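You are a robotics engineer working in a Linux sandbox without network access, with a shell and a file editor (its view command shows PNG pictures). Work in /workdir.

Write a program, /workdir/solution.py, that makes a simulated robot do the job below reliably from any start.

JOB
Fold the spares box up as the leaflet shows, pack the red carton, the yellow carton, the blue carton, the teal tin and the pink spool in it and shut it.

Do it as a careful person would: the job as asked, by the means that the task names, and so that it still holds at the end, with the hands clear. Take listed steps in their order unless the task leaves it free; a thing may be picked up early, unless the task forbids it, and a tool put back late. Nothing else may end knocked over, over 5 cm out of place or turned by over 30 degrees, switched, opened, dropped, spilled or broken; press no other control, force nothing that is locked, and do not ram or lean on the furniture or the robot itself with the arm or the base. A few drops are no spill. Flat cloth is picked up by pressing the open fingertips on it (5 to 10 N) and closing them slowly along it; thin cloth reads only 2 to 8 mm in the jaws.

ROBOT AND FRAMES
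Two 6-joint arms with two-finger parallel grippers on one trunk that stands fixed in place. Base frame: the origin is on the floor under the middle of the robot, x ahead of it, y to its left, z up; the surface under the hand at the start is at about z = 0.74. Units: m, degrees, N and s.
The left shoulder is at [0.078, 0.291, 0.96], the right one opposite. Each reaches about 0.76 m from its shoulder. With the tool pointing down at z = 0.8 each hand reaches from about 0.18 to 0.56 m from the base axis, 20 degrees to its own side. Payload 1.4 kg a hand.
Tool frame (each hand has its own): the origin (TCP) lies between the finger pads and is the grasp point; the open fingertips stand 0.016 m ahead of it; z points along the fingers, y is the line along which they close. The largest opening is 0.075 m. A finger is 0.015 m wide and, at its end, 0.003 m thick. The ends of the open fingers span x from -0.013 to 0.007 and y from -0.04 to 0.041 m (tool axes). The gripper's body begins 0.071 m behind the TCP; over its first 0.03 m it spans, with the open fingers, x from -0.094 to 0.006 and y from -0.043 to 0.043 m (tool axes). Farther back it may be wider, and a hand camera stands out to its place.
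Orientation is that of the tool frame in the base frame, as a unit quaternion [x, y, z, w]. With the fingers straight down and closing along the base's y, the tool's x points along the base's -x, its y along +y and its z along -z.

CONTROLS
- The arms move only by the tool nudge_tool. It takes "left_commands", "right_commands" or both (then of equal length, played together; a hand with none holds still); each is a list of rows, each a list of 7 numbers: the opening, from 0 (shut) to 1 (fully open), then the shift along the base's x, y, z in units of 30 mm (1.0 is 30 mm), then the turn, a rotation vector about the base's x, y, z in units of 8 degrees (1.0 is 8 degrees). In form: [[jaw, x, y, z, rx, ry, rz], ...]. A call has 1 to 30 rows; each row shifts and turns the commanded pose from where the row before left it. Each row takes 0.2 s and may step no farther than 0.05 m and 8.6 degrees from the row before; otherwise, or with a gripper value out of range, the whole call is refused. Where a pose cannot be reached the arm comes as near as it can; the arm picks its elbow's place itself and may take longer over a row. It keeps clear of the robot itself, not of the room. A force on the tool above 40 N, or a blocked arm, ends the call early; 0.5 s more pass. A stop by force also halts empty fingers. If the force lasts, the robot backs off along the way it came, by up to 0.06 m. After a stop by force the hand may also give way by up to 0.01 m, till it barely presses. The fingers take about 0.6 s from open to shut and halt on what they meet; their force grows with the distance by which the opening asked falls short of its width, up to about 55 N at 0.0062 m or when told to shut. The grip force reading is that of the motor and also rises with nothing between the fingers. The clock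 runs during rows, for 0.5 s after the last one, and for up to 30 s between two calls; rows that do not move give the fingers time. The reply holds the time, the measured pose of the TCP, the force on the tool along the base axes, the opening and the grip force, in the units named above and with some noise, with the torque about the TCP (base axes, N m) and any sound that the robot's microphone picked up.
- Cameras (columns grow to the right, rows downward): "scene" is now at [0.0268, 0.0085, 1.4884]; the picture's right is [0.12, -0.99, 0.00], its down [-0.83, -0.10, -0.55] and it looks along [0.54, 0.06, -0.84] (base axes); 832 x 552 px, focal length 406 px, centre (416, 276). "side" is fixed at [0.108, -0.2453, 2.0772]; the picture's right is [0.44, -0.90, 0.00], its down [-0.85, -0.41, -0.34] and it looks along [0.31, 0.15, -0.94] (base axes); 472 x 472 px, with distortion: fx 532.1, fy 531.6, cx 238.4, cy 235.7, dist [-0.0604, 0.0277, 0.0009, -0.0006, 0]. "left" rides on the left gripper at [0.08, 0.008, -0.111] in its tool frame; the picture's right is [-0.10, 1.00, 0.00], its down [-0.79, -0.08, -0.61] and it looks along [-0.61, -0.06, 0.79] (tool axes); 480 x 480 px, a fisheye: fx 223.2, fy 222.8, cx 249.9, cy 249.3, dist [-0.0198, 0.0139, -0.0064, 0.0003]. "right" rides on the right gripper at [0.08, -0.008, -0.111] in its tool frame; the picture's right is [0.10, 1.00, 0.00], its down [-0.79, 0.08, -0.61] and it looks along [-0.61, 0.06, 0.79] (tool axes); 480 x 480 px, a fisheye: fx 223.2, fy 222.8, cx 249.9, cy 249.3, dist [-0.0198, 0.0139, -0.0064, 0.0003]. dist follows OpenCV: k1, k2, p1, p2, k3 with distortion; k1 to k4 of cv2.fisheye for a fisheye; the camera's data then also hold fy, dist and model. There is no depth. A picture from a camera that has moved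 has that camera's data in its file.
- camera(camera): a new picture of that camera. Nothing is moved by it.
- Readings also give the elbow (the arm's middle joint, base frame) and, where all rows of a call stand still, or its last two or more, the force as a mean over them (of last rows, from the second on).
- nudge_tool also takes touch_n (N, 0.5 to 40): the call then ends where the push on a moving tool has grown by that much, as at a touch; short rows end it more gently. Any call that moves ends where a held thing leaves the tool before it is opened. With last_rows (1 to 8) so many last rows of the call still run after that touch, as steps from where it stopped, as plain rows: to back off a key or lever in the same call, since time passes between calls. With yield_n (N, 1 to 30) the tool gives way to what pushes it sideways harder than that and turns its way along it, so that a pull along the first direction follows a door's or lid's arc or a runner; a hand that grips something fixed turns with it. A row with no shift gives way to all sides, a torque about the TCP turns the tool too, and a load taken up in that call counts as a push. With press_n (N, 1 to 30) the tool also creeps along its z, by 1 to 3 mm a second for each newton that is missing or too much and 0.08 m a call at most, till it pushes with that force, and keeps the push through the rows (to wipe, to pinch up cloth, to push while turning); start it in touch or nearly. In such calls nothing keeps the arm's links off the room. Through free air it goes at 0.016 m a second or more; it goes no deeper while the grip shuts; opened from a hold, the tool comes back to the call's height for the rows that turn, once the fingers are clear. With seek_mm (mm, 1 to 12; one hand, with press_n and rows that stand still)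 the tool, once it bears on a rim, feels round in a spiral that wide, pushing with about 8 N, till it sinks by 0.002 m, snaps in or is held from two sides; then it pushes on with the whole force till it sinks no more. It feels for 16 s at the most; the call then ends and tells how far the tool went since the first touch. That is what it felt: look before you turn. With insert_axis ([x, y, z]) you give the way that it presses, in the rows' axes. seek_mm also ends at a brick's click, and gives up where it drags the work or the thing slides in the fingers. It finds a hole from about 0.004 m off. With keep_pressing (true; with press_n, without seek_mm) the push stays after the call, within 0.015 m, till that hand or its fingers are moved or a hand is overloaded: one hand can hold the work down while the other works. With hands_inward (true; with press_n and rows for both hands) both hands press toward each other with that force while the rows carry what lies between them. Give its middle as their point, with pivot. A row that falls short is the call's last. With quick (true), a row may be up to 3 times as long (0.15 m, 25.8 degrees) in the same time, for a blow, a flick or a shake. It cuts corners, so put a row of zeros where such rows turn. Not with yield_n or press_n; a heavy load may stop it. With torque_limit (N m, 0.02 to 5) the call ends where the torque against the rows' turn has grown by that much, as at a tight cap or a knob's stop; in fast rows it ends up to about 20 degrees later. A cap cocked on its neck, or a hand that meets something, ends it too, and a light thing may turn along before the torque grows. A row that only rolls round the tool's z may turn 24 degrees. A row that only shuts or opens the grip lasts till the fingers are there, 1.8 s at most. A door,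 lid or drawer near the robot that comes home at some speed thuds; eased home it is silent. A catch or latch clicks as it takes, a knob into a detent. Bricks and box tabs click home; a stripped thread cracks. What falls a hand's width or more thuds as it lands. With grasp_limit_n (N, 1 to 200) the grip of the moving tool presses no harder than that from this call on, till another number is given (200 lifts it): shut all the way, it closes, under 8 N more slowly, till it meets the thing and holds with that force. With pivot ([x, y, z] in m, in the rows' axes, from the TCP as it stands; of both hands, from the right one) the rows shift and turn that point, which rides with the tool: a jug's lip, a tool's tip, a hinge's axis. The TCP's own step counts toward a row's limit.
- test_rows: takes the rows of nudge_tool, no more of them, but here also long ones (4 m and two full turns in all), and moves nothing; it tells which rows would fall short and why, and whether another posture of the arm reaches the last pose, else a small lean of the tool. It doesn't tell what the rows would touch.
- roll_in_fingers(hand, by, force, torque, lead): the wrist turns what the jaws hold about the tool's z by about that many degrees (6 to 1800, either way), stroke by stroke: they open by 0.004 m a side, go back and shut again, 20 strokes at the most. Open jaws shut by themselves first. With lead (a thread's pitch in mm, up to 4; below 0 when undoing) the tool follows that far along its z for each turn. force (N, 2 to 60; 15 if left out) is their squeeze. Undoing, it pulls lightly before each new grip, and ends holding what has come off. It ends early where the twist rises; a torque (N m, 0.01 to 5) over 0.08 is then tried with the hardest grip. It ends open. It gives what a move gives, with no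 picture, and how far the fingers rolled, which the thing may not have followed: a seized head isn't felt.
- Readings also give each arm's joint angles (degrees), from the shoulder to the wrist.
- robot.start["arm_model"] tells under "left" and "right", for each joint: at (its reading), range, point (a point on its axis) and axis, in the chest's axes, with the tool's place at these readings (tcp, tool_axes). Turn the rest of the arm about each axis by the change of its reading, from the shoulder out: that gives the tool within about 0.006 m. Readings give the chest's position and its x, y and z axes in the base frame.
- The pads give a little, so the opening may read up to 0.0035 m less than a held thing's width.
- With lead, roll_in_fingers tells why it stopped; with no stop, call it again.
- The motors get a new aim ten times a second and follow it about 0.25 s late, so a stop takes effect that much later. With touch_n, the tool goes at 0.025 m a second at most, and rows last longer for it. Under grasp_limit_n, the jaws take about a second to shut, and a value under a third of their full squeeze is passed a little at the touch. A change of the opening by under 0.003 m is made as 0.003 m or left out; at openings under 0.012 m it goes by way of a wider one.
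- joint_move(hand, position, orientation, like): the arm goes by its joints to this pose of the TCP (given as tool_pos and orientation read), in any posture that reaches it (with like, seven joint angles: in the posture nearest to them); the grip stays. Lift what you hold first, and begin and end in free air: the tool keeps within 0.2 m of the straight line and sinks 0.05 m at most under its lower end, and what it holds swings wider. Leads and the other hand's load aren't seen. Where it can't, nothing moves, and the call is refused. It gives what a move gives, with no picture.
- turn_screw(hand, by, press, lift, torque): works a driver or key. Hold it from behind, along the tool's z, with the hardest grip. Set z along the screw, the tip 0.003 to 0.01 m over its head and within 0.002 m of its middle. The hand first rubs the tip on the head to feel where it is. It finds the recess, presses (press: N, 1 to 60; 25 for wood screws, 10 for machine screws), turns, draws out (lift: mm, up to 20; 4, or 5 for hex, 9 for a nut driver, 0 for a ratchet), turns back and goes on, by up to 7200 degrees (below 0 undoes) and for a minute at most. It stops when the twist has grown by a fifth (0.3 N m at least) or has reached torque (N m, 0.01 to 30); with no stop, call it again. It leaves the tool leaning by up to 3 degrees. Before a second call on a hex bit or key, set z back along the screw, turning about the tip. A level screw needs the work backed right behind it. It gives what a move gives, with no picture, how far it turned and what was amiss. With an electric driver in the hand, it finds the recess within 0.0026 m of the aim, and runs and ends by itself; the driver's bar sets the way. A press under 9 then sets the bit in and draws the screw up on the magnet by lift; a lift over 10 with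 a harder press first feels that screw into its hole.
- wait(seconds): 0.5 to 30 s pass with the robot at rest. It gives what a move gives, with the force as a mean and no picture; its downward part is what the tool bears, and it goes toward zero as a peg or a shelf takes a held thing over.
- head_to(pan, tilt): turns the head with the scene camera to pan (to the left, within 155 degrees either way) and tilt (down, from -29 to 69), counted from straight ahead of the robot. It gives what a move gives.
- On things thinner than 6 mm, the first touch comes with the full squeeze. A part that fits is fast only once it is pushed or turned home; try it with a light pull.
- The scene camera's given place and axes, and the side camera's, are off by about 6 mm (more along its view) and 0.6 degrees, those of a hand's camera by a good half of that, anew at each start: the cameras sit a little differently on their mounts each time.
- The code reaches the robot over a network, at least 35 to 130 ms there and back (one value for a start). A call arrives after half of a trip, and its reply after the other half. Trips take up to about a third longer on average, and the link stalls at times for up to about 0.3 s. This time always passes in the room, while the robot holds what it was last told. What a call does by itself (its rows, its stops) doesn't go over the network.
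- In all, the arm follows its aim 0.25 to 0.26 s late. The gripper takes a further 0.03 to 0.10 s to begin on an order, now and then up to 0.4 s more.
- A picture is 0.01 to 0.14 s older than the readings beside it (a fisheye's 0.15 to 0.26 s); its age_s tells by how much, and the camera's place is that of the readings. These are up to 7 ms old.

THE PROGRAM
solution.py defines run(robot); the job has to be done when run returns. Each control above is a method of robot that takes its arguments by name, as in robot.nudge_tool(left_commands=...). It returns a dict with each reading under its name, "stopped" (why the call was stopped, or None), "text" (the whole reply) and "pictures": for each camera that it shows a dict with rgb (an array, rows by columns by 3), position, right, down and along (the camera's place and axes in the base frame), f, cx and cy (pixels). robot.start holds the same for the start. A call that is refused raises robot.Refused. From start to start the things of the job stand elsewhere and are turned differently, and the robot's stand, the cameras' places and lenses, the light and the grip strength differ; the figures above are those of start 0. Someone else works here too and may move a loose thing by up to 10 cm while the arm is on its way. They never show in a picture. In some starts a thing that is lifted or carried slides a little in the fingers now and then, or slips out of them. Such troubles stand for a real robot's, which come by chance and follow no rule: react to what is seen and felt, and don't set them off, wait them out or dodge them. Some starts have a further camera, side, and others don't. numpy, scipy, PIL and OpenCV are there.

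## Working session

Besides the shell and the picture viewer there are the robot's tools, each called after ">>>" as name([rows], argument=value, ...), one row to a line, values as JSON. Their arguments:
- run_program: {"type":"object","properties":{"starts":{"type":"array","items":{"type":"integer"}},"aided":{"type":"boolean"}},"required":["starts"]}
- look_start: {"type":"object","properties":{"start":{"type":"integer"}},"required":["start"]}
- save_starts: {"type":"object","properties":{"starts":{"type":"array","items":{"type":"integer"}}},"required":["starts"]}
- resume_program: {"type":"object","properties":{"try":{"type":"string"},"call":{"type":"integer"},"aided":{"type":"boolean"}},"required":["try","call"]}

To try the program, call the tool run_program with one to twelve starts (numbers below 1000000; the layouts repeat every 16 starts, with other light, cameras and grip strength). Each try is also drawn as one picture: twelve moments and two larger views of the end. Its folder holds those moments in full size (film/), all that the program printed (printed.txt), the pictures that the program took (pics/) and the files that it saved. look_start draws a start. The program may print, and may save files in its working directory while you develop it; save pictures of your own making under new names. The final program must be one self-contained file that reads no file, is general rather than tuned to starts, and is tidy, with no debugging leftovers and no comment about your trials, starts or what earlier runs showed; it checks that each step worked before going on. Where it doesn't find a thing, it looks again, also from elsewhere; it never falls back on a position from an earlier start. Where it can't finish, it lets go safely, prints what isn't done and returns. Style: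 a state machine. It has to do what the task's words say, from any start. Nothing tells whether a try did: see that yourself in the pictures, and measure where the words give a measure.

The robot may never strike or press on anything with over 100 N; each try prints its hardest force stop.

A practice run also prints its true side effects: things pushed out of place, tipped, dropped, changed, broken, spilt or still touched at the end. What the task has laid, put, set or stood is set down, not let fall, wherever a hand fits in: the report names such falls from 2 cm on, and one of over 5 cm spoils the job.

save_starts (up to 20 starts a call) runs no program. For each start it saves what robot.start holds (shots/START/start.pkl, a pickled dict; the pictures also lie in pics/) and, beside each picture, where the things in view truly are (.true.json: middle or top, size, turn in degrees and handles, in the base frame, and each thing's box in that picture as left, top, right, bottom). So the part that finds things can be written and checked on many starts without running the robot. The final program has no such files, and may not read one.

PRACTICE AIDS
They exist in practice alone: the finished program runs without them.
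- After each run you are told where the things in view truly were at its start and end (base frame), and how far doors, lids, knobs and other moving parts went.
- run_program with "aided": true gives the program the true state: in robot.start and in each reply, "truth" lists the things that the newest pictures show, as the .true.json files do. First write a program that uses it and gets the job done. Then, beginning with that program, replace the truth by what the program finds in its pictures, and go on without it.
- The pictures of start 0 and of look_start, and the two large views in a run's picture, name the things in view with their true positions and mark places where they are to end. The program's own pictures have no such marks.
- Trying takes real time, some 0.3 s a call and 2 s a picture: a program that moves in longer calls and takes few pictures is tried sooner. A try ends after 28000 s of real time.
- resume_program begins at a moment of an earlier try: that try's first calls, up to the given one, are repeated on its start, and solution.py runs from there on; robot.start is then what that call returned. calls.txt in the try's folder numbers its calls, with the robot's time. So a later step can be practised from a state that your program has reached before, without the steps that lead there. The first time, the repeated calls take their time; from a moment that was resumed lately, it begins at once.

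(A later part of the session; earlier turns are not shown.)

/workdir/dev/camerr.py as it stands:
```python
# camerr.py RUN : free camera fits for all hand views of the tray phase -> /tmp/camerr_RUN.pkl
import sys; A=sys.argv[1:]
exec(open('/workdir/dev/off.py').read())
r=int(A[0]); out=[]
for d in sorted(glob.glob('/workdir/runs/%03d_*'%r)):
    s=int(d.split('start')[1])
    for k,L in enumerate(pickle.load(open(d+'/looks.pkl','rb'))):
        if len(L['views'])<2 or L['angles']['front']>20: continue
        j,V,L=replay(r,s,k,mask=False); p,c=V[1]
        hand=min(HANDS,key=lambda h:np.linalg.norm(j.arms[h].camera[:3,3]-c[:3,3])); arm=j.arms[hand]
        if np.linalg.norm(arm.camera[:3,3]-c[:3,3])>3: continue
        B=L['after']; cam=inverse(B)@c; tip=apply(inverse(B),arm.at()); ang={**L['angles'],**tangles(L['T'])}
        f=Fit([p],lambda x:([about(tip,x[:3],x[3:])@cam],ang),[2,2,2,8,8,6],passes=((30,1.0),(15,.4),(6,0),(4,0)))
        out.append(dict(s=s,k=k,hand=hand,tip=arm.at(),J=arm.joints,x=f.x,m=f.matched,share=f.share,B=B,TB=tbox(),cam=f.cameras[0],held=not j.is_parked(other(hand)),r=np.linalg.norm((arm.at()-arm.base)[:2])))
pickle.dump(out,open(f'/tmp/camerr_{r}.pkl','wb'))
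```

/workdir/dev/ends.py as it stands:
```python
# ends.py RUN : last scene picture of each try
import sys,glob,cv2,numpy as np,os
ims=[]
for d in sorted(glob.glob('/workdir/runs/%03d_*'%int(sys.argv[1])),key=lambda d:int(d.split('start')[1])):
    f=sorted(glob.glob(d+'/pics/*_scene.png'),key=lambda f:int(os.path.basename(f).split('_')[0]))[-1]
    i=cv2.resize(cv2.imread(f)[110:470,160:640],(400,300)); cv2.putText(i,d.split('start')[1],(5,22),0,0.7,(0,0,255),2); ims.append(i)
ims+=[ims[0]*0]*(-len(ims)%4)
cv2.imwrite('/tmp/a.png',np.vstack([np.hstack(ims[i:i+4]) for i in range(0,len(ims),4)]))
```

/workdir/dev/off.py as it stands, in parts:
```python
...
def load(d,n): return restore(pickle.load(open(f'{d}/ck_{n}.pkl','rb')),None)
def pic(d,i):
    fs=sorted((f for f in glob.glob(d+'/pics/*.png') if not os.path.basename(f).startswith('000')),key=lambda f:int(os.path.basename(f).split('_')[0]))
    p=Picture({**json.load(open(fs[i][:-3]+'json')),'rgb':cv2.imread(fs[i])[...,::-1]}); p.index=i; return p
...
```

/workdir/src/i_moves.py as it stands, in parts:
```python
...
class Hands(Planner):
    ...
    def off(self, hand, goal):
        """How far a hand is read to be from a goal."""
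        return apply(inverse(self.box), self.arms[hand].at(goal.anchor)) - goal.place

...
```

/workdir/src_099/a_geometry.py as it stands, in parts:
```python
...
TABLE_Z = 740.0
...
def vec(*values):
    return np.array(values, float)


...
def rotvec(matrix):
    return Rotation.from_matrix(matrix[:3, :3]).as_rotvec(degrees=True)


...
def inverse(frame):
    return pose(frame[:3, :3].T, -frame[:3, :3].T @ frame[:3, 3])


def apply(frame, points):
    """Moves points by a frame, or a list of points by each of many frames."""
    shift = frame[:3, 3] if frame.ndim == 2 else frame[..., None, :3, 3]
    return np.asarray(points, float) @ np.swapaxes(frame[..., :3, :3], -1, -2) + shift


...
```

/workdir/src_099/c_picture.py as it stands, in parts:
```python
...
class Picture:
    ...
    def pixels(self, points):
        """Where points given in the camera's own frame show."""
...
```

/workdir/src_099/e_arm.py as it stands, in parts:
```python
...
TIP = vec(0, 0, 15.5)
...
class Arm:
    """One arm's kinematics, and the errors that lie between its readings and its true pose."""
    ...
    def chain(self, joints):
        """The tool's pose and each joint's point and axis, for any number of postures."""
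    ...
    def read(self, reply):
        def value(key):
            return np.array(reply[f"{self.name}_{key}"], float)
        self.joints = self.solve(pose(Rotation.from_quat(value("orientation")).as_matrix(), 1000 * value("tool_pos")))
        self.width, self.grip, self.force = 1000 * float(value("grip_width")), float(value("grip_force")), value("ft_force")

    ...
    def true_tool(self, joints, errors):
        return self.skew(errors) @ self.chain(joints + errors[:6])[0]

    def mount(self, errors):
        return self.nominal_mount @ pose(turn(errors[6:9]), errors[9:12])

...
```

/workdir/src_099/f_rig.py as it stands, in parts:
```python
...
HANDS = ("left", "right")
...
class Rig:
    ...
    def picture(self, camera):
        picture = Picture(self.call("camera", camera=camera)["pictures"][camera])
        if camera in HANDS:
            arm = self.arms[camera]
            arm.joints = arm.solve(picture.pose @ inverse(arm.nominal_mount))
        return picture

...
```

>>> run_program(starts=[37,47,18,35,33], aided=true)

```text
start 37: the program ran to its end; ended at 164 s after 94 calls; force stops 0; side effects: none; picture: runs/100_start37/film.png
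truly, at the start (base frame, m): spares box middle [0.452, -0.274, 0.741], turned 175.0 degrees; red carton middle [0.325, 0.064, 0.751], turned -63.0 degrees; spares box inside top [0.452, -0.276, 0.743], turned 175.0 degrees; yellow carton middle [0.418, 0.035, 0.751], turned -88.0 degrees; blue carton middle [0.536, 0.047, 0.751], turned -92.0 degrees; teal tin middle [0.414, 0.126, 0.751], turned -110.0 degrees; pink spool middle [0.499, 0.175, 0.748], turned -85.0 degrees; spares box right front ear middle [0.337, -0.146, 0.741], turned to -0.0 degrees (shut 90.0, open 0.0); spares box front wall middle [0.462, -0.158, 0.741], turned to -0.0 degrees (shut 90.0, open 0.0); spares box right side middle [0.326, -0.263, 0.741], turned to 0.0 degrees (shut 90.0, open 0.0); spares box wall top middle [0.465, -0.131, 0.741], turned to -0.0 degrees (shut 90.0, open 0.0); spares box inner wall middle [0.467, -0.103, 0.741], turned to -0.0 degrees (shut 90.0, open 0.0); spares box right back ear middle [0.316, -0.379, 0.741], turned to 0.0 degrees (shut 90.0, open 0.0); spares box left front ear middle [0.588, -0.168, 0.741], turned to -0.0 degrees (shut 90.0, open 0.0); spares box back wall middle [0.442, -0.39, 0.741], turned to -0.0 degrees (shut 90.0, open 0.0); spares box left side middle [0.578, -0.285, 0.741], turned to 0.0 degrees (shut 90.0, open 0.0)
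truly, at the end (base frame, m): spares box middle [0.452, -0.274, 0.741], turned 175.0 degrees; red carton middle [0.325, 0.064, 0.751], turned -63.0 degrees; spares box inside top [0.452, -0.276, 0.743], turned 175.0 degrees; yellow carton middle [0.418, 0.035, 0.751], turned -88.0 degrees; blue carton middle [0.536, 0.047, 0.751], turned -92.0 degrees; teal tin middle [0.414, 0.126, 0.751], turned -110.0 degrees; pink spool middle [0.499, 0.175, 0.748], turned -85.0 degrees; spares box right lid wing middle [0.316, -0.494, 0.741], turned to 0.0 degrees (shut 90.0, open 0.0); spares box lid flap middle [0.423, -0.607, 0.741], turned to 0.0 degrees (shut 90.0, open 0.0); spares box right back ear middle [0.316, -0.379, 0.741], turned to 0.0 degrees (shut 90.0, open 0.0); spares box lid middle [0.432, -0.501, 0.741], turned to 0.0 degrees (shut 90.0, open 0.0); spares box back wall middle [0.442, -0.39, 0.741], turned to -0.0 degrees (shut 90.0, open 0.0); spares box left lid wing middle [0.547, -0.514, 0.741], turned to 0.0 degrees (shut 90.0, open 0.0); spares box right side middle [0.326, -0.263, 0.741], turned to 0.0 degrees (shut 90.0, open 0.0); spares box left back ear middle [0.567, -0.401, 0.741], turned to 0.0 degrees (shut 90.0, open 0.0)
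truly, parts that move: spares box right front ear turns from 90 (shut) to 0 (open) degrees: -0 at the start, -0 to -0 on the way, -0 at the end; spares box front wall turns from 90 (shut) to 0 (open) degrees: -0 at the start, -0 to -0 on the way, -0 at the end; spares box right side turns from 90 (shut) to 0 (open) degrees: 0 at the start, 0 to 0 on the way, 0 at the end; spares box wall top turns from 90 (shut) to 0 (open) degrees: -0 at the start, -0 to -0 on the way, -0 at the end; spares box inner wall turns from 90 (shut) to 0 (open) degrees: -0 at the start, -0 to -0 on the way, -0 at the end; spares box right back ear turns from 90 (shut) to 0 (open) degrees: 0 at the start, 0 to 0 on the way, 0 at the end; spares box left front ear turns from 90 (shut) to 0 (open) degrees: -0 at the start, -0 to -0 on the way, -0 at the end; spares box back wall turns from 90 (shut) to 0 (open) degrees: -0 at the start, -0 to -0 on the way, -0 at the end

start 47: the program ran to its end; ended at 167 s after 96 calls; force stops 0; side effects: none; picture: runs/100_start47/film.png
truly, at the start (base frame, m): spares box middle [0.413, -0.247, 0.741], turned 170.0 degrees; red carton middle [0.326, 0.074, 0.751], turned -84.0 degrees; spares box inside top [0.413, -0.249, 0.743], turned 170.0 degrees; yellow carton middle [0.417, 0.09, 0.751], turned -68.0 degrees; blue carton middle [0.488, 0.055, 0.751], turned -92.0 degrees; teal tin middle [0.322, 0.175, 0.751], turned -80.0 degrees; pink spool middle [0.418, 0.175, 0.748], turned -83.0 degrees; spares box right side middle [0.289, -0.224, 0.741], turned to 0.0 degrees (shut 90.0, open 0.0); spares box right front ear middle [0.31, -0.109, 0.741], turned to -0.0 degrees (shut 90.0, open 0.0); spares box front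 wall middle [0.434, -0.133, 0.741], turned to -0.0 degrees (shut 90.0, open 0.0); spares box wall top middle [0.439, -0.105, 0.741], turned to -0.0 degrees (shut 90.0, open 0.0); spares box inner wall middle [0.444, -0.078, 0.741], turned to 0.0 degrees (shut 90.0, open 0.0); spares box right back ear middle [0.268, -0.338, 0.741], turned to 0.0 degrees (shut 90.0, open 0.0); spares box back wall middle [0.392, -0.361, 0.741], turned to -0.0 degrees (shut 90.0, open 0.0); spares box left side middle [0.537, -0.27, 0.741], turned to 0.0 degrees (shut 90.0, open 0.0); spares box left front ear middle [0.558, -0.154, 0.741], turned to -0.0 degrees (shut 90.0, open 0.0)
truly, at the end (base frame, m): spares box middle [0.413, -0.247, 0.741], turned 170.0 degrees; red carton middle [0.326, 0.074, 0.751], turned -84.0 degrees; spares box inside top [0.413, -0.249, 0.743], turned 170.0 degrees; yellow carton middle [0.417, 0.09, 0.751], turned -68.0 degrees; blue carton middle [0.488, 0.055, 0.751], turned -92.0 degrees; teal tin middle [0.322, 0.175, 0.751], turned -80.0 degrees; pink spool middle [0.418, 0.175, 0.748], turned -83.0 degrees; spares box right lid wing middle [0.257, -0.453, 0.741], turned to 0.0 degrees (shut 90.0, open 0.0); spares box lid flap middle [0.353, -0.575, 0.741], turned to 0.0 degrees (shut 90.0, open 0.0); spares box lid middle [0.372, -0.471, 0.741], turned to 0.0 degrees (shut 90.0, open 0.0); spares box right back ear middle [0.268, -0.338, 0.741], turned to 0.0 degrees (shut 90.0, open 0.0); spares box back wall middle [0.392, -0.361, 0.741], turned to -0.0 degrees (shut 90.0, open 0.0); spares box left lid wing middle [0.486, -0.495, 0.741], turned to 0.0 degrees (shut 90.0, open 0.0); spares box left back ear middle [0.516, -0.383, 0.741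], turned to 0.0 degrees (shut 90.0, open 0.0); spares box right side middle [0.289, -0.224, 0.741], turned to 0.0 degrees (shut 90.0, open 0.0)
truly, parts that move: spares box right side turns from 90 (shut) to 0 (open) degrees: 0 at the start, 0 to 0 on the way, 0 at the end; spares box right front ear turns from 90 (shut) to 0 (open) degrees: -0 at the start, -0 to -0 on the way, -0 at the end; spares box front wall turns from 90 (shut) to 0 (open) degrees: -0 at the start, -0 to -0 on the way, -0 at the end; spares box wall top turns from 90 (shut) to 0 (open) degrees: -0 at the start, -0 to -0 on the way, -0 at the end; spares box inner wall turns from 90 (shut) to 0 (open) degrees: 0 at the start, 0 to 0 on the way, 0 at the end; spares box right back ear turns from 90 (shut) to 0 (open) degrees: 0 at the start, 0 to 0 on the way, 0 at the end; spares box back wall turns from 90 (shut) to 0 (open) degrees: -0 at the start, -0 to -0 on the way, -0 at the end; spares box left side turns from 90 (shut) to 0 (open) degrees: 0 at the start, 0 to 0 on the way, 0 at the end

start 18: the program ran to its end; ended at 170 s after 94 calls; force stops 0; side effects: none; picture: runs/100_start18/film.png
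truly, at the start (base frame, m): spares box middle [0.495, -0.096, 0.741], turned -175.0 degrees; red carton middle [0.392, 0.191, 0.751], turned -72.0 degrees; spares box inside top [0.495, -0.098, 0.743], turned -175.0 degrees; yellow carton middle [0.468, 0.182, 0.751], turned -104.0 degrees; blue carton middle [0.556, 0.165, 0.751], turned -125.0 degrees; teal tin middle [0.44, 0.273, 0.751], turned -89.0 degrees; pink spool middle [0.574, 0.274, 0.748], turned -110.0 degrees; spares box right side middle [0.369, -0.107, 0.741], turned to 0.0 degrees (shut 90.0, open 0.0); spares box right front ear middle [0.359, 0.01, 0.741], turned to -0.0 degrees (shut 90.0, open 0.0); spares box right back ear middle [0.379, -0.222, 0.741], turned to 0.0 degrees (shut 90.0, open 0.0); spares box front wall middle [0.485, 0.02, 0.741], turned to -0.0 degrees (shut 90.0, open 0.0); spares box back wall middle [0.505, -0.212, 0.741], turned to -0.0 degrees (shut 90.0, open 0.0); spares box wall top middle [0.482, 0.048, 0.741], turned to -0.0 degrees (shut 90.0, open 0.0); spares box inner wall middle [0.48, 0.075, 0.741], turned to 0.0 degrees (shut 90.0, open 0.0); spares box right lid wing middle [0.399, -0.335, 0.741], turned to 0.0 degrees (shut 90.0, open 0.0); spares box lid middle [0.514, -0.322, 0.741], turned to 0.0 degrees (shut 90.0, open 0.0)
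truly, at the end (base frame, m): spares box middle [0.495, -0.096, 0.741], turned -175.0 degrees; red carton middle [0.392, 0.191, 0.751], turned -72.0 degrees; spares box inside top [0.495, -0.098, 0.743], turned -175.0 degrees; yellow carton middle [0.468, 0.182, 0.751], turned -104.0 degrees; blue carton middle [0.556, 0.165, 0.751], turned -125.0 degrees; teal tin middle [0.44, 0.273, 0.751], turned -89.0 degrees; pink spool middle [0.574, 0.274, 0.748], turned -110.0 degrees; spares box right lid wing middle [0.399, -0.335, 0.741], turned to 0.0 degrees (shut 90.0, open 0.0); spares box lid flap middle [0.523, -0.428, 0.741], turned to 0.0 degrees (shut 90.0, open 0.0); spares box right back ear middle [0.379, -0.222, 0.741], turned to 0.0 degrees (shut 90.0, open 0.0); spares box lid middle [0.514, -0.322, 0.741], turned to 0.0 degrees (shut 90.0, open 0.0)
truly, parts that move: spares box right side turns from 90 (shut) to 0 (open) degrees: 0 at the start, 0 to 0 on the way, 0 at the end; spares box right front ear turns from 90 (shut) to 0 (open) degrees: -0 at the start, -0 to -0 on the way, -0 at the end; spares box right back ear turns from 90 (shut) to 0 (open) degrees: 0 at the start, 0 to 0 on the way, 0 at the end; spares box front wall turns from 90 (shut) to 0 (open) degrees: -0 at the start, -0 to -0 on the way, -0 at the end; spares box back wall turns from 90 (shut) to 0 (open) degrees: -0 at the start, -0 to -0 on the way, -0 at the end; spares box wall top turns from 90 (shut) to 0 (open) degrees: -0 at the start, -0 to -0 on the way, -0 at the end; spares box inner wall turns from 90 (shut) to 0 (open) degrees: 0 at the start, 0 to 0 on the way, 0 at the end; spares box right lid wing turns from 90 (shut) to 0 (open) degrees: 0 at the start, 0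 to 0 on the way, 0 at the end

start 35: the program ran to its end; ended at 176 s after 97 calls; force stops 0; side effects: none; picture: runs/100_start35/film.png
truly, at the start (base frame, m): spares box middle [0.398, -0.148, 0.741], turned 167.0 degrees; red carton middle [0.271, 0.108, 0.751], turned -90.0 degrees; spares box inside top [0.398, -0.149, 0.743], turned 167.0 degrees; yellow carton middle [0.364, 0.141, 0.751], turned -80.0 degrees; blue carton middle [0.513, 0.09, 0.751], turned -108.0 degrees; teal tin middle [0.359, 0.225, 0.751], turned -117.0 degrees; pink spool middle [0.44, 0.189, 0.748], turned -122.0 degrees; spares box right side middle [0.275, -0.118, 0.741], turned to 0.0 degrees (shut 90.0, open 0.0); spares box right front ear middle [0.303, -0.004, 0.741], turned to -0.0 degrees (shut 90.0, open 0.0); spares box front wall middle [0.425, -0.034, 0.741], turned to -0.0 degrees (shut 90.0, open 0.0); spares box wall top middle [0.432, -0.007, 0.741], turned to -0.0 degrees (shut 90.0, open 0.0); spares box right back ear middle [0.249, -0.231, 0.741], turned to 0.0 degrees (shut 90.0, open 0.0); spares box inner wall middle [0.438, 0.019, 0.741], turned to 0.0 degrees (shut 90.0, open 0.0); spares box back wall middle [0.371, -0.261, 0.741], turned to -0.0 degrees (shut 90.0, open 0.0); spares box left side middle [0.521, -0.177, 0.741], turned to 0.0 degrees (shut 90.0, open 0.0); spares box left front ear middle [0.548, -0.063, 0.741], turned to -0.0 degrees (shut 90.0, open 0.0)
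truly, at the end (base frame, m): spares box middle [0.398, -0.148, 0.741], turned 167.0 degrees; red carton middle [0.271, 0.108, 0.751], turned -90.0 degrees; spares box inside top [0.398, -0.149, 0.743], turned 167.0 degrees; yellow carton middle [0.364, 0.141, 0.751], turned -80.0 degrees; blue carton middle [0.513, 0.09, 0.751], turned -108.0 degrees; teal tin middle [0.359, 0.225, 0.751], turned -117.0 degrees; pink spool middle [0.44, 0.189, 0.748], turned -122.0 degrees; spares box lid flap middle [0.32, -0.472, 0.741], turned to 0.0 degrees (shut 90.0, open 0.0); spares box right lid wing middle [0.231, -0.345, 0.741], turned to 0.0 degrees (shut 90.0, open 0.0); spares box lid middle [0.345, -0.369, 0.741], turned to 0.0 degrees (shut 90.0, open 0.0); spares box left lid wing middle [0.457, -0.399, 0.741], turned to 0.0 degrees (shut 90.0, open 0.0); spares box right back ear middle [0.249, -0.231, 0.741], turned to 0.0 degrees (shut 90.0, open 0.0); spares box back wall middle [0.371, -0.261, 0.741], turned to -0.0 degrees (shut 90.0, open 0.0)
truly, parts that move: spares box right side turns from 90 (shut) to 0 (open) degrees: 0 at the start, 0 to 0 on the way, 0 at the end; spares box right front ear turns from 90 (shut) to 0 (open) degrees: -0 at the start, -0 to -0 on the way, -0 at the end; spares box front wall turns from 90 (shut) to 0 (open) degrees: -0 at the start, -0 to -0 on the way, -0 at the end; spares box wall top turns from 90 (shut) to 0 (open) degrees: -0 at the start, -0 to -0 on the way, -0 at the end; spares box right back ear turns from 90 (shut) to 0 (open) degrees: 0 at the start, 0 to 0 on the way, 0 at the end; spares box inner wall turns from 90 (shut) to 0 (open) degrees: 0 at the start, 0 to 0 on the way, 0 at the end; spares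 box back wall turns from 90 (shut) to 0 (open) degrees: -0 at the start, -0 to -0 on the way, -0 at the end; spares box left side turns from 90 (shut) to 0 (open) degrees: 0 at the start, 0 to 0 on the way, 0 at the end

start 33: the program ran to its end; ended at 171 s after 96 calls; force stops 0; side effects: none; picture: runs/100_start33/film.png
truly, at the start (base frame, m): spares box middle [0.468, -0.151, 0.741], turned -179.0 degrees; red carton middle [0.32, 0.16, 0.751], turned -66.0 degrees; spares box inside top [0.468, -0.152, 0.743], turned -179.0 degrees; yellow carton middle [0.444, 0.179, 0.751], turned -77.0 degrees; blue carton middle [0.558, 0.137, 0.751], turned -65.0 degrees; teal tin middle [0.356, 0.261, 0.751], turned -65.0 degrees; pink spool middle [0.491, 0.278, 0.748], turned -62.0 degrees; spares box right front ear middle [0.339, -0.036, 0.741], turned to -0.0 degrees (shut 90.0, open 0.0); spares box right side middle [0.342, -0.153, 0.741], turned to 0.0 degrees (shut 90.0, open 0.0); spares box front wall middle [0.465, -0.035, 0.741], turned to -0.0 degrees (shut 90.0, open 0.0); spares box wall top middle [0.465, -0.007, 0.741], turned to -0.0 degrees (shut 90.0, open 0.0); spares box inner wall middle [0.464, 0.021, 0.741], turned to 0.0 degrees (shut 90.0, open 0.0); spares box right back ear middle [0.344, -0.269, 0.741], turned to 0.0 degrees (shut 90.0, open 0.0); spares box back wall middle [0.47, -0.267, 0.741], turned to -0.0 degrees (shut 90.0, open 0.0); spares box left front ear middle [0.591, -0.031, 0.741], turned to -0.0 degrees (shut 90.0, open 0.0); spares box left side middle [0.594, -0.148, 0.741], turned to 0.0 degrees (shut 90.0, open 0.0)
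truly, at the end (base frame, m): spares box middle [0.468, -0.151, 0.741], turned -179.0 degrees; red carton middle [0.32, 0.16, 0.751], turned -66.0 degrees; spares box inside top [0.468, -0.152, 0.743], turned -179.0 degrees; yellow carton middle [0.444, 0.179, 0.751], turned -77.0 degrees; blue carton middle [0.558, 0.137, 0.751], turned -65.0 degrees; teal tin middle [0.356, 0.261, 0.751], turned -65.0 degrees; pink spool middle [0.491, 0.278, 0.748], turned -62.0 degrees; spares box right lid wing middle [0.356, -0.384, 0.741], turned to 0.0 degrees (shut 90.0, open 0.0); spares box lid flap middle [0.475, -0.485, 0.741], turned to 0.0 degrees (shut 90.0, open 0.0); spares box lid middle [0.472, -0.378, 0.741], turned to 0.0 degrees (shut 90.0, open 0.0); spares box right back ear middle [0.344, -0.269, 0.741], turned to 0.0 degrees (shut 90.0, open 0.0); spares box back wall middle [0.47, -0.267, 0.741], turned to -0.0 degrees (shut 90.0, open 0.0)
truly, parts that move: spares box right front ear turns from 90 (shut) to 0 (open) degrees: -0 at the start, -0 to -0 on the way, -0 at the end; spares box right side turns from 90 (shut) to 0 (open) degrees: 0 at the start, 0 to 0 on the way, 0 at the end; spares box front wall turns from 90 (shut) to 0 (open) degrees: -0 at the start, -0 to -0 on the way, -0 at the end; spares box wall top turns from 90 (shut) to 0 (open) degrees: -0 at the start, -0 to -0 on the way, -0 at the end; spares box inner wall turns from 90 (shut) to 0 (open) degrees: 0 at the start, 0 to 0 on the way, 0 at the end; spares box right back ear turns from 90 (shut) to 0 (open) degrees: 0 at the start, 0 to 0 on the way, 0 at the end; spares box back wall turns from 90 (shut) to 0 (open) degrees: -0 at the start, -0 to -0 on the way, -0 at the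 end; spares box left front ear turns from 90 (shut) to 0 (open) degrees: -0 at the start, -0 to -0 on the way, -0 at the end
```

```bash
cd /workdir; grep -h " cal " runs/100_*/log.txt | cut -c1-200 | sed 's/np.float64//'
cat > dev/calcv.py <<'E'
exec(open('/workdir/dev/off.py').read())
def feats(arm,J):
    T,P,H=arm.chain(J); com=apply(T,vec(-30,0,-110)); 
    def tq(i,pts,w): return sum(m*np.cross(p-P[...,i,:],-Z) for p,m in zip(pts,w))
    out=[]
    for i,pts,w in ((1,[P[...,2,:],P[...,3,:],com],(1,1,1)),(2,[P[...,3,:],com],(1,1)),(3,[com],(1,)),(4,[com],(1,))):
        out.append((tq(i,pts,w)*H[...,i,:]).sum(-1)/sum(w))
    return np.stack(out,-1)
def model(kind):
    extra={'base':[], 'sag':[.3,.3], 'sag4':[.3,.3,.5,.5],'gain':[1]*6,'sag+gain':[.3,.3]+[1]*6,'len':[2,2,2],'sag+len':[.3,.3,2,2,2]}[kind]
    def tool(arm,J,e):
        x=e[18:]; d=np.zeros_like(J)
        if 'sag' in kind:
            n=4 if kind=='sag4' else 2; d[...,1:1+n]=feats(arm,J)[...,:n]*x[:n]/100; x=x[n:]
        if 'gain' in kind: d=d+(J-vec(0,40,90,40,0,0))*x/100
        keep=arm.offset,arm.upper,arm.fore
        if 'len' in kind: arm.offset,arm.upper,arm.fore=keep+x
        r=arm.true_tool(J+d,e[:18]); arm.offset,arm.upper,arm.fore=keep; return r
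    return np.r_[Arm.ERROR_SPREAD,extra],tool
def res(arm,tool,J,C,e):
    told,seen=tool(arm,J,e),C@inverse(arm.mount(e)); out=[]
    for t,s in zip(told,seen):
        below=vec(*s[:2,3],TABLE_Z); m=t@inverse(s); out.append(np.r_[apply(m,below)-below,rotvec(m)])
    return np.array(out)
def cal(arm,kind,J,C,marks,x0=None):
    S,tool=model(kind); picture,points,pixels,across=marks
    def f(e): return np.r_[e/S,((picture.pixels(apply(inverse(arm.mount(e)),points))-pixels)*across).sum(1)/0.6,(res(arm,tool,J,C,e)/[.7,.7,.7,.3,.3,.3]).ravel()]
    return least_squares(f,0*S if x0 is None else x0,loss='soft_l1',f_scale=2.,x_scale=S,ftol=1e-4).x
DATA=[]
for d in sorted(glob.glob('/workdir/runs/100_*')):
    j=load(d,0)
    for h in HANDS:
        V,m,i=pickle.load(open(d+f'/views_{h}.pkl','rb')); DATA.append((d[-2:],h,j.arms[h],np.array([v[0] for v in V]),np.array([v[1] for v in V]),(pic(d,i),*m)))
if __name__=='__main__':
  import sys
  for kind in sys.argv[1:]:
    allr=[]
    for s,h,arm,J,C,marks in DATA:
        e=cal(arm,kind,J,C,marks); R=np.zeros((len(J),6))
        for k in range(4):
            t=np.arange(len(J))%4==k; R[t]=res(arm,model(kind)[1],J[t],C[t],cal(arm,kind,J[~t],C[~t],marks,e))
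        n=np.linalg.norm(R[:,:3],axis=1); allr+=list(n); print(kind,s,h,len(J),'cv med %.1f max %.1f'%(np.median(n),n.max()),e[:6],np.round(e[18:],2).tolist(),e[12:18])
    print(kind,'ALL',np.percentile(allr,[50,75,90,97]).round(2).tolist())
E
(python3 dev/calcv.py base sag > /tmp/c1 & python3 dev/calcv.py gain len > /tmp/c2; wait); cat /tmp/c1 /tmp/c2
```

```text
# 47 cal left True (21, (1.62)) [ -0.4   0.8   0.3  -4.6  -1.3   3.6   0.2   0.2  -0.6  -1.8   3.4   6.1   0.1  -0.6   0.3 -16.8   0.1   9.4]
# 93 cal right True (22, (1.17)) [ 0.1  0.6  0.9  1.  -0.9 -1.4 -0.  -0.1 -0.1  1.1  2.1  4.   0.  -0.6  0.2 10.1 -0.2  5.7]
# 49 cal left True (22, (0.87)) [-0.3  1.4  0.7 -0.9 -0.1 -2.4  0.  -0.2 -0.3  1.5  2.4 -1.1  0.2 -1.6 -0.4 14.6 -3.3 11.4]
# 95 cal right True (21, (1.79)) [-0.9  1.5  1.3 -5.4 -0.9  4.3 -0.   0.1  0.1 -2.4 -0.3 -0.3 -0.2 -1.5 -0.1 -1.9 -6.7 15.4]
# 50 cal left True (22, (1.08)) [-0.2  1.9 -0.1 -2.9 -1.6 -0.5  0.1  0.1  0.1  0.1  3.3 -0.4 -0.3 -1.   0.1 -3.5 -1.1 13.3]
# 96 cal right True (22, (0.99)) [ 0.3  0.4  0.8 -0.2 -0.3  0.8 -0.3 -0.2  0.1  2.4  0.7  3.8 -0.  -0.4  0.3 12.7 -1.9  5.1]
# 47 cal left True (21, (1.0)) [-0.1  0.9  1.  -0.3 -0.2 -2.4 -0.2 -0.3 -0.2 -2.8  4.9 -7.7 -0.1 -0.8 -0.3  3.8  6.5  9.3]
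# 93 cal right True (22, (1.24)) [-0.   1.   0.9  3.7  0.3  0.2  0.2 -0.4 -0.1  0.6  1.7 -1.8  0.3 -1.2  0.1 19.9  7.1  6.6]
# 49 cal left True (22, (0.98)) [-0.3  1.1  0.1  2.4 -0.1  2.9  0.2  0.1 -0.   1.  -1.8  0.5  0.  -0.7 -0.5 17.1 -3.5  6.2]
# 95 cal right True (22, (1.18)) [-0.1  0.5  1.   1.4  2.4 -1.  -0.2  0.  -0.1 -0.6 -1.2 10.7  0.1 -0.7  0.  11.2  3.7  4.8]
base 18 left 21 cv med 1.7 max 10.1 [-0.4  0.8  0.3 -4.6 -1.3  3.6] [] [  0.1  -0.6   0.3 -16.8   0.1   9.4]
base 18 right 22 cv med 1.8 max 4.0 [ 0.1  0.6  0.9  1.  -0.9 -1.4] [] [ 0.  -0.6  0.2 10.1 -0.2  5.7]
base 33 left 22 cv med 1.3 max 3.0 [-0.3  1.4  0.7 -0.9 -0.1 -2.4] [] [ 0.2 -1.6 -0.4 14.6 -3.3 11.4]
base 33 right 21 cv med 2.5 max 11.1 [-0.9  1.5  1.3 -5.4 -0.9  4.3] [] [-0.2 -1.5 -0.1 -1.9 -6.7 15.4]
base 35 left 22 cv med 1.5 max 3.6 [-0.2  1.9 -0.1 -2.9 -1.6 -0.5] [] [-0.3 -1.   0.1 -3.5 -1.1 13.3]
base 35 right 22 cv med 1.6 max 3.6 [ 0.3  0.4  0.8 -0.2 -0.3  0.8] [] [-0.  -0.4  0.3 12.7 -1.9  5.1]
base 37 left 21 cv med 1.4 max 3.1 [-0.1  0.9  1.  -0.3 -0.2 -2.4] [] [-0.1 -0.8 -0.3  3.8  6.5  9.3]
base 37 right 22 cv med 1.4 max 5.4 [-0.   1.   0.9  3.7  0.3  0.2] [] [ 0.3 -1.2  0.1 19.9  7.1  6.6]
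base 47 left 22 cv med 1.1 max 5.6 [-0.3  1.1  0.1  2.4 -0.1  2.9] [] [ 0.  -0.7 -0.5 17.1 -3.5  6.2]
base 47 right 22 cv med 1.9 max 4.4 [-0.1  0.5  1.   1.4  2.4 -1. ] [] [ 0.1 -0.7  0.  11.2  3.7  4.8]
base ALL [1.61, 2.39, 3.29, 4.54]
gain 18 left 21 cv med 1.6 max 9.6 [-0.3 -1.4  1.2 -3.3 -1.3  3.6] [0.42, 2.07, -0.16, -0.78, -1.25, -0.02] [  0.1  -0.7   0.4 -12.1  -3.2  -1.5]
gain 18 right 22 cv med 1.3 max 2.5 [ 0.1 -0.4  0.1  2.9 -0.9 -1.2] [-0.2, 1.47, -0.08, -1.4, -1.39, -0.1] [ 0.  -0.7  0.2 10.7  0.1 -3.7]
gain 33 left 22 cv med 1.4 max 2.3 [-0.3  0.6  0.7 -0.3 -0.1 -2.4] [-0.19, 0.33, -0.46, -0.91, -1.06, 0.06] [ 0.2 -1.6 -0.4 15.4 -4.5  6.8]
gain 33 right 21 cv med 1.5 max 9.4 [-1.  -0.5  1.6 -3.7 -1.   4.2] [0.23, 2.17, -0.47, -1.74, -1.39, -0.05] [-0.1 -1.4 -0.1  1.4 -6.1  3.8]
gain 35 left 22 cv med 1.5 max 3.2 [-0.3  1.  -0.1 -2.3 -1.5 -0.6] [-0.28, -0.04, -0.69, -1.27, -1.13, 0.08] [-0.2 -1.   0.  -2.7 -1.6  8.5]
gain 35 right 22 cv med 1.2 max 2.2 [ 0.3  0.1  0.4  0.7 -0.3  0.8] [-0.23, 0.55, -0.15, -1.04, -1.49, 0.09] [ 0.  -0.5  0.3 12.7 -1.8  2.4]
gain 37 left 21 cv med 1.6 max 3.0 [-0.3  0.7  0.8  0.3 -0.1 -2.4] [-0.37, 0.03, -0.37, -0.59, -1.29, 0.06] [-0.3 -1.  -0.4  4.8  5.1  8.5]
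gain 37 right 22 cv med 1.3 max 4.0 [-0.1  0.1  0.2  5.2  0.3  0.3] [-0.43, 1.35, -0.16, -1.31, -1.53, 0.0] [ 0.4 -1.1  0.  19.8  7.  -1.1]
gain 47 left 22 cv med 0.9 max 4.9 [-0.4  0.5  0.1  3.3 -0.1  3. ] [-0.25, 0.56, -0.28, -0.81, -1.28, 0.11] [-0.2 -0.9 -0.5 18.9 -5.5  3.4]
gain 47 right 22 cv med 1.4 max 3.1 [-0.2 -0.1  0.2  2.9  2.3 -1.1] [-0.45, 1.17, -0.17, -1.58, -1.08, -0.02] [ 0.  -0.6  0.  10.6  4.  -2.4]
gain ALL [1.37, 1.88, 2.4, 3.17]
len 18 left 21 cv med 1.8 max 9.9 [-0.4  0.2  0.  -3.8 -1.3  3.6] [-0.52, 2.66, -1.94] [  0.1  -0.5   0.4 -16.4  -0.4   1.3]
len 18 right 22 cv med 1.8 max 4.1 [ 0.1  0.6  0.6  1.2 -0.9 -1.4] [-2.35, 0.5, 0.42] [-0.  -0.5  0.2 10.4 -0.1  3.9]
len 33 left 22 cv med 1.3 max 2.9 [-0.3  1.2  0.7 -1.  -0.1 -2.4] [-1.2, -0.37, -0.09] [ 0.4 -1.4 -0.4 15.  -3.7 10.1]
len 33 right 21 cv med 2.6 max 10.4 [-0.9  0.8  0.5 -4.1 -0.9  4.2] [0.86, 2.62, -5.03] [-0.1 -1.3 -0.1 -1.1 -6.4  3.2]
len 35 left 22 cv med 1.5 max 3.8 [-0.2  1.7 -0.1 -2.9 -1.6 -0.5] [-0.86, -0.08, -0.24] [-0.2 -0.8  0.1 -3.2 -1.5 11.5]
len 35 right 22 cv med 1.5 max 3.6 [ 0.3  0.4  0.5  0.  -0.3  0.8] [-2.09, 0.15, 0.71] [-0.  -0.3  0.3 12.9 -1.9  4.1]
len 37 left 21 cv med 1.5 max 3.2 [-0.1  0.9  1.  -0.5 -0.2 -2.4] [-0.86, -0.74, 0.33] [-0.  -0.7 -0.3  3.9  6.3 10.2]
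len 37 right 22 cv med 1.7 max 4.6 [-0.1  0.8  0.   4.4  0.3  0.2] [-3.3, 0.55, -0.95] [ 0.4 -0.9  0.1 20.8  7.1  1.4]
len 47 left 22 cv med 1.1 max 5.6 [-0.3  1.   0.   2.4 -0.1  2.9] [-1.14, 0.1, 0.04] [ 0.1 -0.6 -0.5 17.4 -3.7  4.8]
len 47 right 22 cv med 1.5 max 4.1 [-0.1  0.3  0.1  2.2  2.4 -1. ] [-2.67, 1.2, -1.29] [ 0.1 -0.5  0.  11.7  3.7 -1.6]
len ALL [1.65, 2.49, 3.18, 4.32]Traceback (most recent call last):
  File "/workdir/dev/calcv.py", line 39, in <module>
    e=cal(arm,kind,J,C,marks); R=np.zeros((len(J),6))
  File "/workdir/dev/calcv.py", line 28, in cal
    return least_squares(f,0*S if x0 is None else x0,loss='soft_l1',f_scale=2.,x_scale=S,ftol=1e-4).x
           ~~~~~~~~~~~~~^^^^^^^^^^^^^^^^^^^^^^^^^^^^^^^^^^^^^^^^^^^^^^^^^^^^^^^^^^^^^^^^^^^^^^^^^^^
    return func(*args, **kwargs)
    vector_fun = VectorFunction(
        fun_wrapped,
    ...<6 lines>...
        workers=workers
    )
    self._update_fun()
    ~~~~~~~~~~~~~~~~^^
    self.f = self.fun_wrapped(xp_copy(self.x))
             ~~~~~~~~~~~~~~~~^^^^^^^^^^^^^^^^^
    return np.atleast_1d(self.fun(x))
                         ~~~~~~~~^^^
    return self.f(x, *self.args, **self.kwargs)
           ~~~~~~^^^^^^^^^^^^^^^^^^^^^^^^^^^^^^
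  File "/workdir/dev/calcv.py", line 27, in f
    def f(e): return np.r_[e/S,((picture.pixels(apply(inverse(arm.mount(e)),points))-pixels)*across).sum(1)/0.6,(res(arm,tool,J,C,e)/[.7,.7,.7,.3,.3,.3]).ravel()]
                                                                                                                 ~~~^^^^^^^^^^^^^^^^
  File "/workdir/dev/calcv.py", line 21, in res
    told,seen=tool(arm,J,e),C@inverse(arm.mount(e)); out=[]
              ~~~~^^^^^^^^^
  File "/workdir/dev/calcv.py", line 14, in tool
    n=4 if kind=='sag4' else 2; d[...,1:1+n]=feats(arm,J)[...,:n]*x[:n]/100; x=x[n:]
                                ~^^^^^^^^^^^
ValueError: could not broadcast input array from shape (21,21,2) into shape (21,2)
```

```bash
cd /workdir && sed -i 's/com=apply(T,vec(-30,0,-110)); /com=T[...,:3,3]+T[...,:3,:3]@vec(-30,0,-110)/' dev/calcv.py && sed -i "s/'sag4':\[.3,.3,.5,.5\]/'sag4':[.5,.5,1,2]/" dev/calcv.py && (python3 dev/calcv.py sag > /tmp/c1 & python3 dev/calcv.py sag4 > /tmp/c2; wait); tail -1 /tmp/c1; cat /tmp/c2
```

```text
sag ALL [1.45, 2.24, 2.95, 3.93]
sag4 18 left 21 cv med 1.7 max 10.1 [-0.4 -2.2  1.2 -3.9 -1.3  3.6] [0.41, -0.09, 0.3, 1.18] [  0.1  -0.6   0.4 -14.2  -2.    0.8]
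sag4 18 right 22 cv med 1.4 max 2.5 [ 0.  -1.5  0.7  2.  -0.9 -1.2] [0.32, -0.01, 0.75, 1.32] [ 0.  -0.7  0.2 11.4  0.3 -1.5]
sag4 33 left 22 cv med 1.4 max 2.6 [-0.3 -0.   0.9 -0.5 -0.2 -2.3] [0.2, -0.02, 0.44, 0.79] [ 0.1 -1.6 -0.4 15.5 -4.6  6.9]
sag4 33 right 21 cv med 1.5 max 10.8 [-1.  -1.3  1.3 -4.5 -1.   4.2] [0.43, 0.15, 0.63, 1.38] [-0.1 -1.5 -0.1  0.5 -6.1  7.6]
sag4 35 left 22 cv med 1.4 max 3.7 [-0.2  0.9 -0.3 -2.7 -1.6 -0.6] [0.12, 0.11, 0.57, 0.83] [-0.3 -1.1  0.1 -2.2 -1.6 10.2]
sag4 35 right 22 cv med 1.2 max 2.2 [ 0.2 -0.5  0.3  0.3 -0.3  0.7] [0.17, 0.16, 0.61, 1.28] [ 0.1 -0.5  0.3 13.4 -1.1  3.2]
sag4 37 left 21 cv med 1.6 max 3.2 [-0.1 -0.1  0.4  0.1 -0.1 -2.5] [0.13, 0.32, 0.07, 0.94] [-0.3 -1.  -0.4  5.6  4.9  7.5]
sag4 37 right 22 cv med 1.5 max 3.7 [-0.1 -1.1  0.9  4.6  0.3  0.3] [0.36, -0.06, 0.69, 1.27] [ 0.4 -1.2  0.1 21.   7.1  0.5]
sag4 47 left 22 cv med 1.0 max 5.4 [-0.3 -0.3  0.2  2.8 -0.1  3. ] [0.2, 0.03, 0.4, 0.94] [-0.2 -0.8 -0.4 18.9 -5.5  3.1]
sag4 47 right 22 cv med 1.0 max 3.6 [-0.2 -1.1  1.1  2.1  2.3 -1.1] [0.3, -0.13, 0.88, 1.21] [ 0.1 -0.7  0.  12.   4.3  0.4]
sag4 ALL [1.35, 1.95, 2.51, 3.65]
```

```bash
cd /workdir && cat > /tmp/t5.py <<'E'
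__name__='x'
exec(open('/workdir/dev/calcv.py').read())
D=[d for r in (97,99) for d in pickle.load(open(f'/tmp/camerr_{r}.pkl','rb')) if d['share']>0.7]
for s,h,arm,J,C,marks in DATA:
    if (s,h) not in (('18','left'),('33','right'),('37','right'),('47','left')): continue
    for kind in ('sag4',):
        e=cal(arm,kind,J,C,marks); R=res(arm,model(kind)[1],J,C,e)
        for i in np.argsort(J[:,2])[:5]: print(s,h,kind,J[i],R[i])
    if s=='37':
      for kind in ('base','sag4','gain'):
        e=cal(arm,kind,J,C,marks)
        print(kind,[ (apply(model(kind)[1](arm,d['J'][None],e)[0],TIP)-d['tip']-d['B'][:3,:3]@d['x'][3:]) for d in D if d['s']==37 and d['k'] in (9,12,22,37,42)])
E
python3 /tmp/t5.py
```

```text
18 left sag4 [-46.7  68.5  29.3  67.6  -9.  -45.5] [-2.8 -1.6  2.5  0.1  0.1 -0. ]
18 left sag4 [-17.5  69.8  29.6  52.3   6.1 -31.8] [-6.6 -3.5  5.4 -0.4  0.1 -0.3]
18 left sag4 [-32.1  68.6  40.3  36.7   0.   37.9] [-1.5 -2.1  1.8  0.  -0.2 -0.1]
18 left sag4 [-39.6  63.   42.9  80.2   3.9  12.8] [-0.5 -1.  -0.5 -0.   0.3  0. ]
18 left sag4 [-50.   55.9  54.3  58.2   6.6  53.7] [ 1.  -0.  -1.  -0.1 -0.   0.1]
33 right sag4 [ -8.3  70.   29.7  73.1  -9.8 -14.9] [-4.  -4.3  7.4 -0.1 -0.9 -0.4]
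33 right sag4 [27.7 66.  37.9 78.5  1.  -1. ] [-0.3 -1.2  2.9 -0.1 -0.5 -0.1]
33 right sag4 [ 17.9  56.9  53.9  51.4 -20.3 -99.8] [-0.1  0.5  0.7 -0.2 -0.2 -0.1]
33 right sag4 [ 15.3  55.7  62.6  35.9 -25.7  34.3] [ 0.2  1.1 -2.1 -0.2  0.3  0.1]
33 right sag4 [ 20.1  50.4  63.5  44.7  20.4 -11.7] [ 0.7  0.7 -1.3 -0.3  0.4 -0.2]
37 right sag4 [-23.   53.4  55.9  45.1   4.9  30. ] [ 1.8 -1.   0.5  0.2  0.1 -0.1]
37 right sag4 [ 9.4 53.6 65.8 67.6  8.1 -4.5] [ 0.9 -1.1  0.2 -0.1  0.3 -0. ]
37 right sag4 [ 5.5 42.  72.4 54.5  7.3 80.7] [-0.  -1.3 -0.3  0.1  0.1 -0.1]
37 right sag4 [-24.   42.2  78.5  62.3  -1.1 -63.8] [-0.3  1.3  0.2  0.1  0.2  0.2]
37 right sag4 [   5.5   42.9   78.8   40.4  -20.5 -100.2] [ 0.1  1.9 -0.1 -0.3  0.2 -0. ]
base [array([4.7, 1. , 3.2]), array([8.8, 3.5, 2.7]), array([7.6, 1.7, 2. ]), array([ 4. ,  1.5, -0.1]), array([2.3, 1. , 0.6])]
sag4 [array([5.1, 1. , 3. ]), array([9.6, 2. , 1.7]), array([8.6, 0.2, 1.1]), array([ 5.3,  0.6, -0.3]), array([ 3.6, -0.2,  0.2])]
gain [array([ 4.3, -0.1,  2.3]), array([8.6, 2.4, 0.7]), array([7.5, 0.6, 0.1]), array([ 4.4,  0.9, -1. ]), array([ 2.8,  0.2, -0.3])]
47 left sag4 [-54.2  70.   34.3  43.7 -21.4 -87.8] [ 4.9  1.   0.5 -0.2 -0.1 -0. ]
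47 left sag4 [-59.3  60.4  48.6  55.8  -1.6  57.2] [-0.3 -0.7 -0.4 -0.1 -0.3  0.1]
47 left sag4 [-40.7  58.   49.6  53.7  -2.8 -78.5] [ 0.7  1.  -0.2  0.1 -0.1 -0. ]
47 left sag4 [-63.5  60.2  49.7  38.7 -30.9 -28.6] [ 0.1 -0.1  0.2  0.1  0.4 -0.1]
47 left sag4 [-45.   59.1  54.5  35.   30.5  97.7] [-0.5 -0.6 -0.1 -0.   0.   0. ]
```

```bash
cd /workdir && cp src_099/i_moves.py src/; ./sh1 99 47 sides 2 16 | cut -c1-150;  ./sh1 99 47 sides 4 16 | cut -c1-150; grep -h "^= pinch far" runs/09[479]_*/log.txt | wc -l; for d in runs/09[479]_*; do echo -n "${d#runs/}: "; awk '/^= pinch far/{gsub(/[\[\]]/,""); x=$10} /^#.*look.* Sf -?[0-9]+\([-0-9]+\) [0-9]+s$/{if(x){printf "%s:%s ",x,$(NF-1); x=""}}' $d/log.txt; echo; done | paste - - -
```

```text
@ 102 sides t=208
= pinch far side 0.0/0 [-1 0 0] at [416 -250 -12]  
104 pin20 R[86 0 12] off[1 0 1] F[0 -2 1] w69.4 box=[419 -246 -11]
106 look 7 163 0.72 d[2 0 0] err[-2 -4 -1] 
108 pin23 R[91 0 3] off[4 -2 -4] F[2 1 21] w57.3 
109 pin24 R[91 0 3] off[1 -2 -4] F[2 -1 21] w51.9 g11 
110 pin27 R[91 0 3] off[-1 -2 -5] F[5 0 19] w51.5 g10 Sf=8
111 pin27 R[91 0 3] off[-2 -3 -5] F[6 1 19] w51.2 g8 FEf=-1 Sf=16
112 pin27 R[91 0 3] off[-5 -4 -7] F[7 2 17] w43.5 Sf=2 box=[418 -246 -11]
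113 pin31 R[91 0 3] off[4 -4 -3] F[2 1 16] w74.1 
114 pin32 R[91 0 73] off[0 0 0] F[-1 0 0] w74.5 box=[416 -246 -11]
# 117 look 8 247 0.86 d[-3 -1 0] err[-2 -5 -1] Sf 4(2)
@ 132 sides t=280
= pinch far side 0.0/0 [-1 0 0] at [410 -251 -12]  
134 pin20 R[86 0 16] off[0 -1 0] F[0 0 -1] w70.0 
136 look 11 171 0.74 d[0 0 0] err[-2 -4 -1] 
138 pin23 R[91 0 3] off[4 -4 -4] F[-1 1 21] w56.8 
139 pin24 R[91 0 3] off[0 -2 -4] F[2 0 21] w52.5 g10 box=[413 -247 -11]
140 pin27 R[91 0 3] off[-1 -3 -5] F[4 0 19] w52.2 g9 Sf=12
141 pin27 R[91 0 3] off[-2 -4 -6] F[4 -1 18] w48.6 g8 Sf=16 box=[411 -247 -11]
142 pin27 R[91 0 3] off[-4 -7 -8] F[3 0 18] w38.9 Sf=4 box=[410 -247 -11]
143 pin31 R[91 0 3] off[5 -5 -3] F[0 0 16] w74.6 box=[408 -246 -12]
144 pin32 R[91 0 73] off[0 -1 -1] F[0 0 0] w75.0 box=[405 -246 -11]
# 147 look 12 244 0.84 d[-7 -1 0] err[-2 -5 -1] Sf 4(4)
47
094_start12: 425:88(88) 	094_start14: 344:10(7) 	094_start21: 419:89(88) 
094_start24: 421:86(86) 	094_start25: 390:7(8) 	094_start26: 394:9(10) 
094_start30: 349:9(9) 	094_start36: 390:85(85) 	094_start38: 414:88(88) 
094_start39: 334:6(7) 332:10(13) 	097_start16: 413:88(88) 	097_start17: 401:88(88) 
097_start18: 404:87(87) 	097_start19: 398:6(7) 	097_start29: 417:86(87) 
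097_start31: 427:2(0) 425:8(7) 	097_start32: 424:86(86) 	097_start33: 
097_start34: 400:87(87) 	097_start35: 404:10(10) 	097_start43: 412:8(9) 
097_start47: 415:-0(0) 412:5(5) 	099_start17: 381:86(86) 	099_start18: 403:86(86) 
099_start19: 398:7(7) 	099_start23: 332:7(7) 	099_start28: 433:88(88) 
099_start33: 420:12(11) 	099_start37: 417:11(11) 411:13(13) 407:13(13) 401:13(13) 392:7(8) 379:9(12) 	099_start40: 422:87(87) 
099_start41: 413:87(86) 	099_start42: 391:9(9) 	099_start47: 416:4(2) 414:4(4) 410:4(4) 403:5(6) 
099_start52: 400:87(86) 		
```

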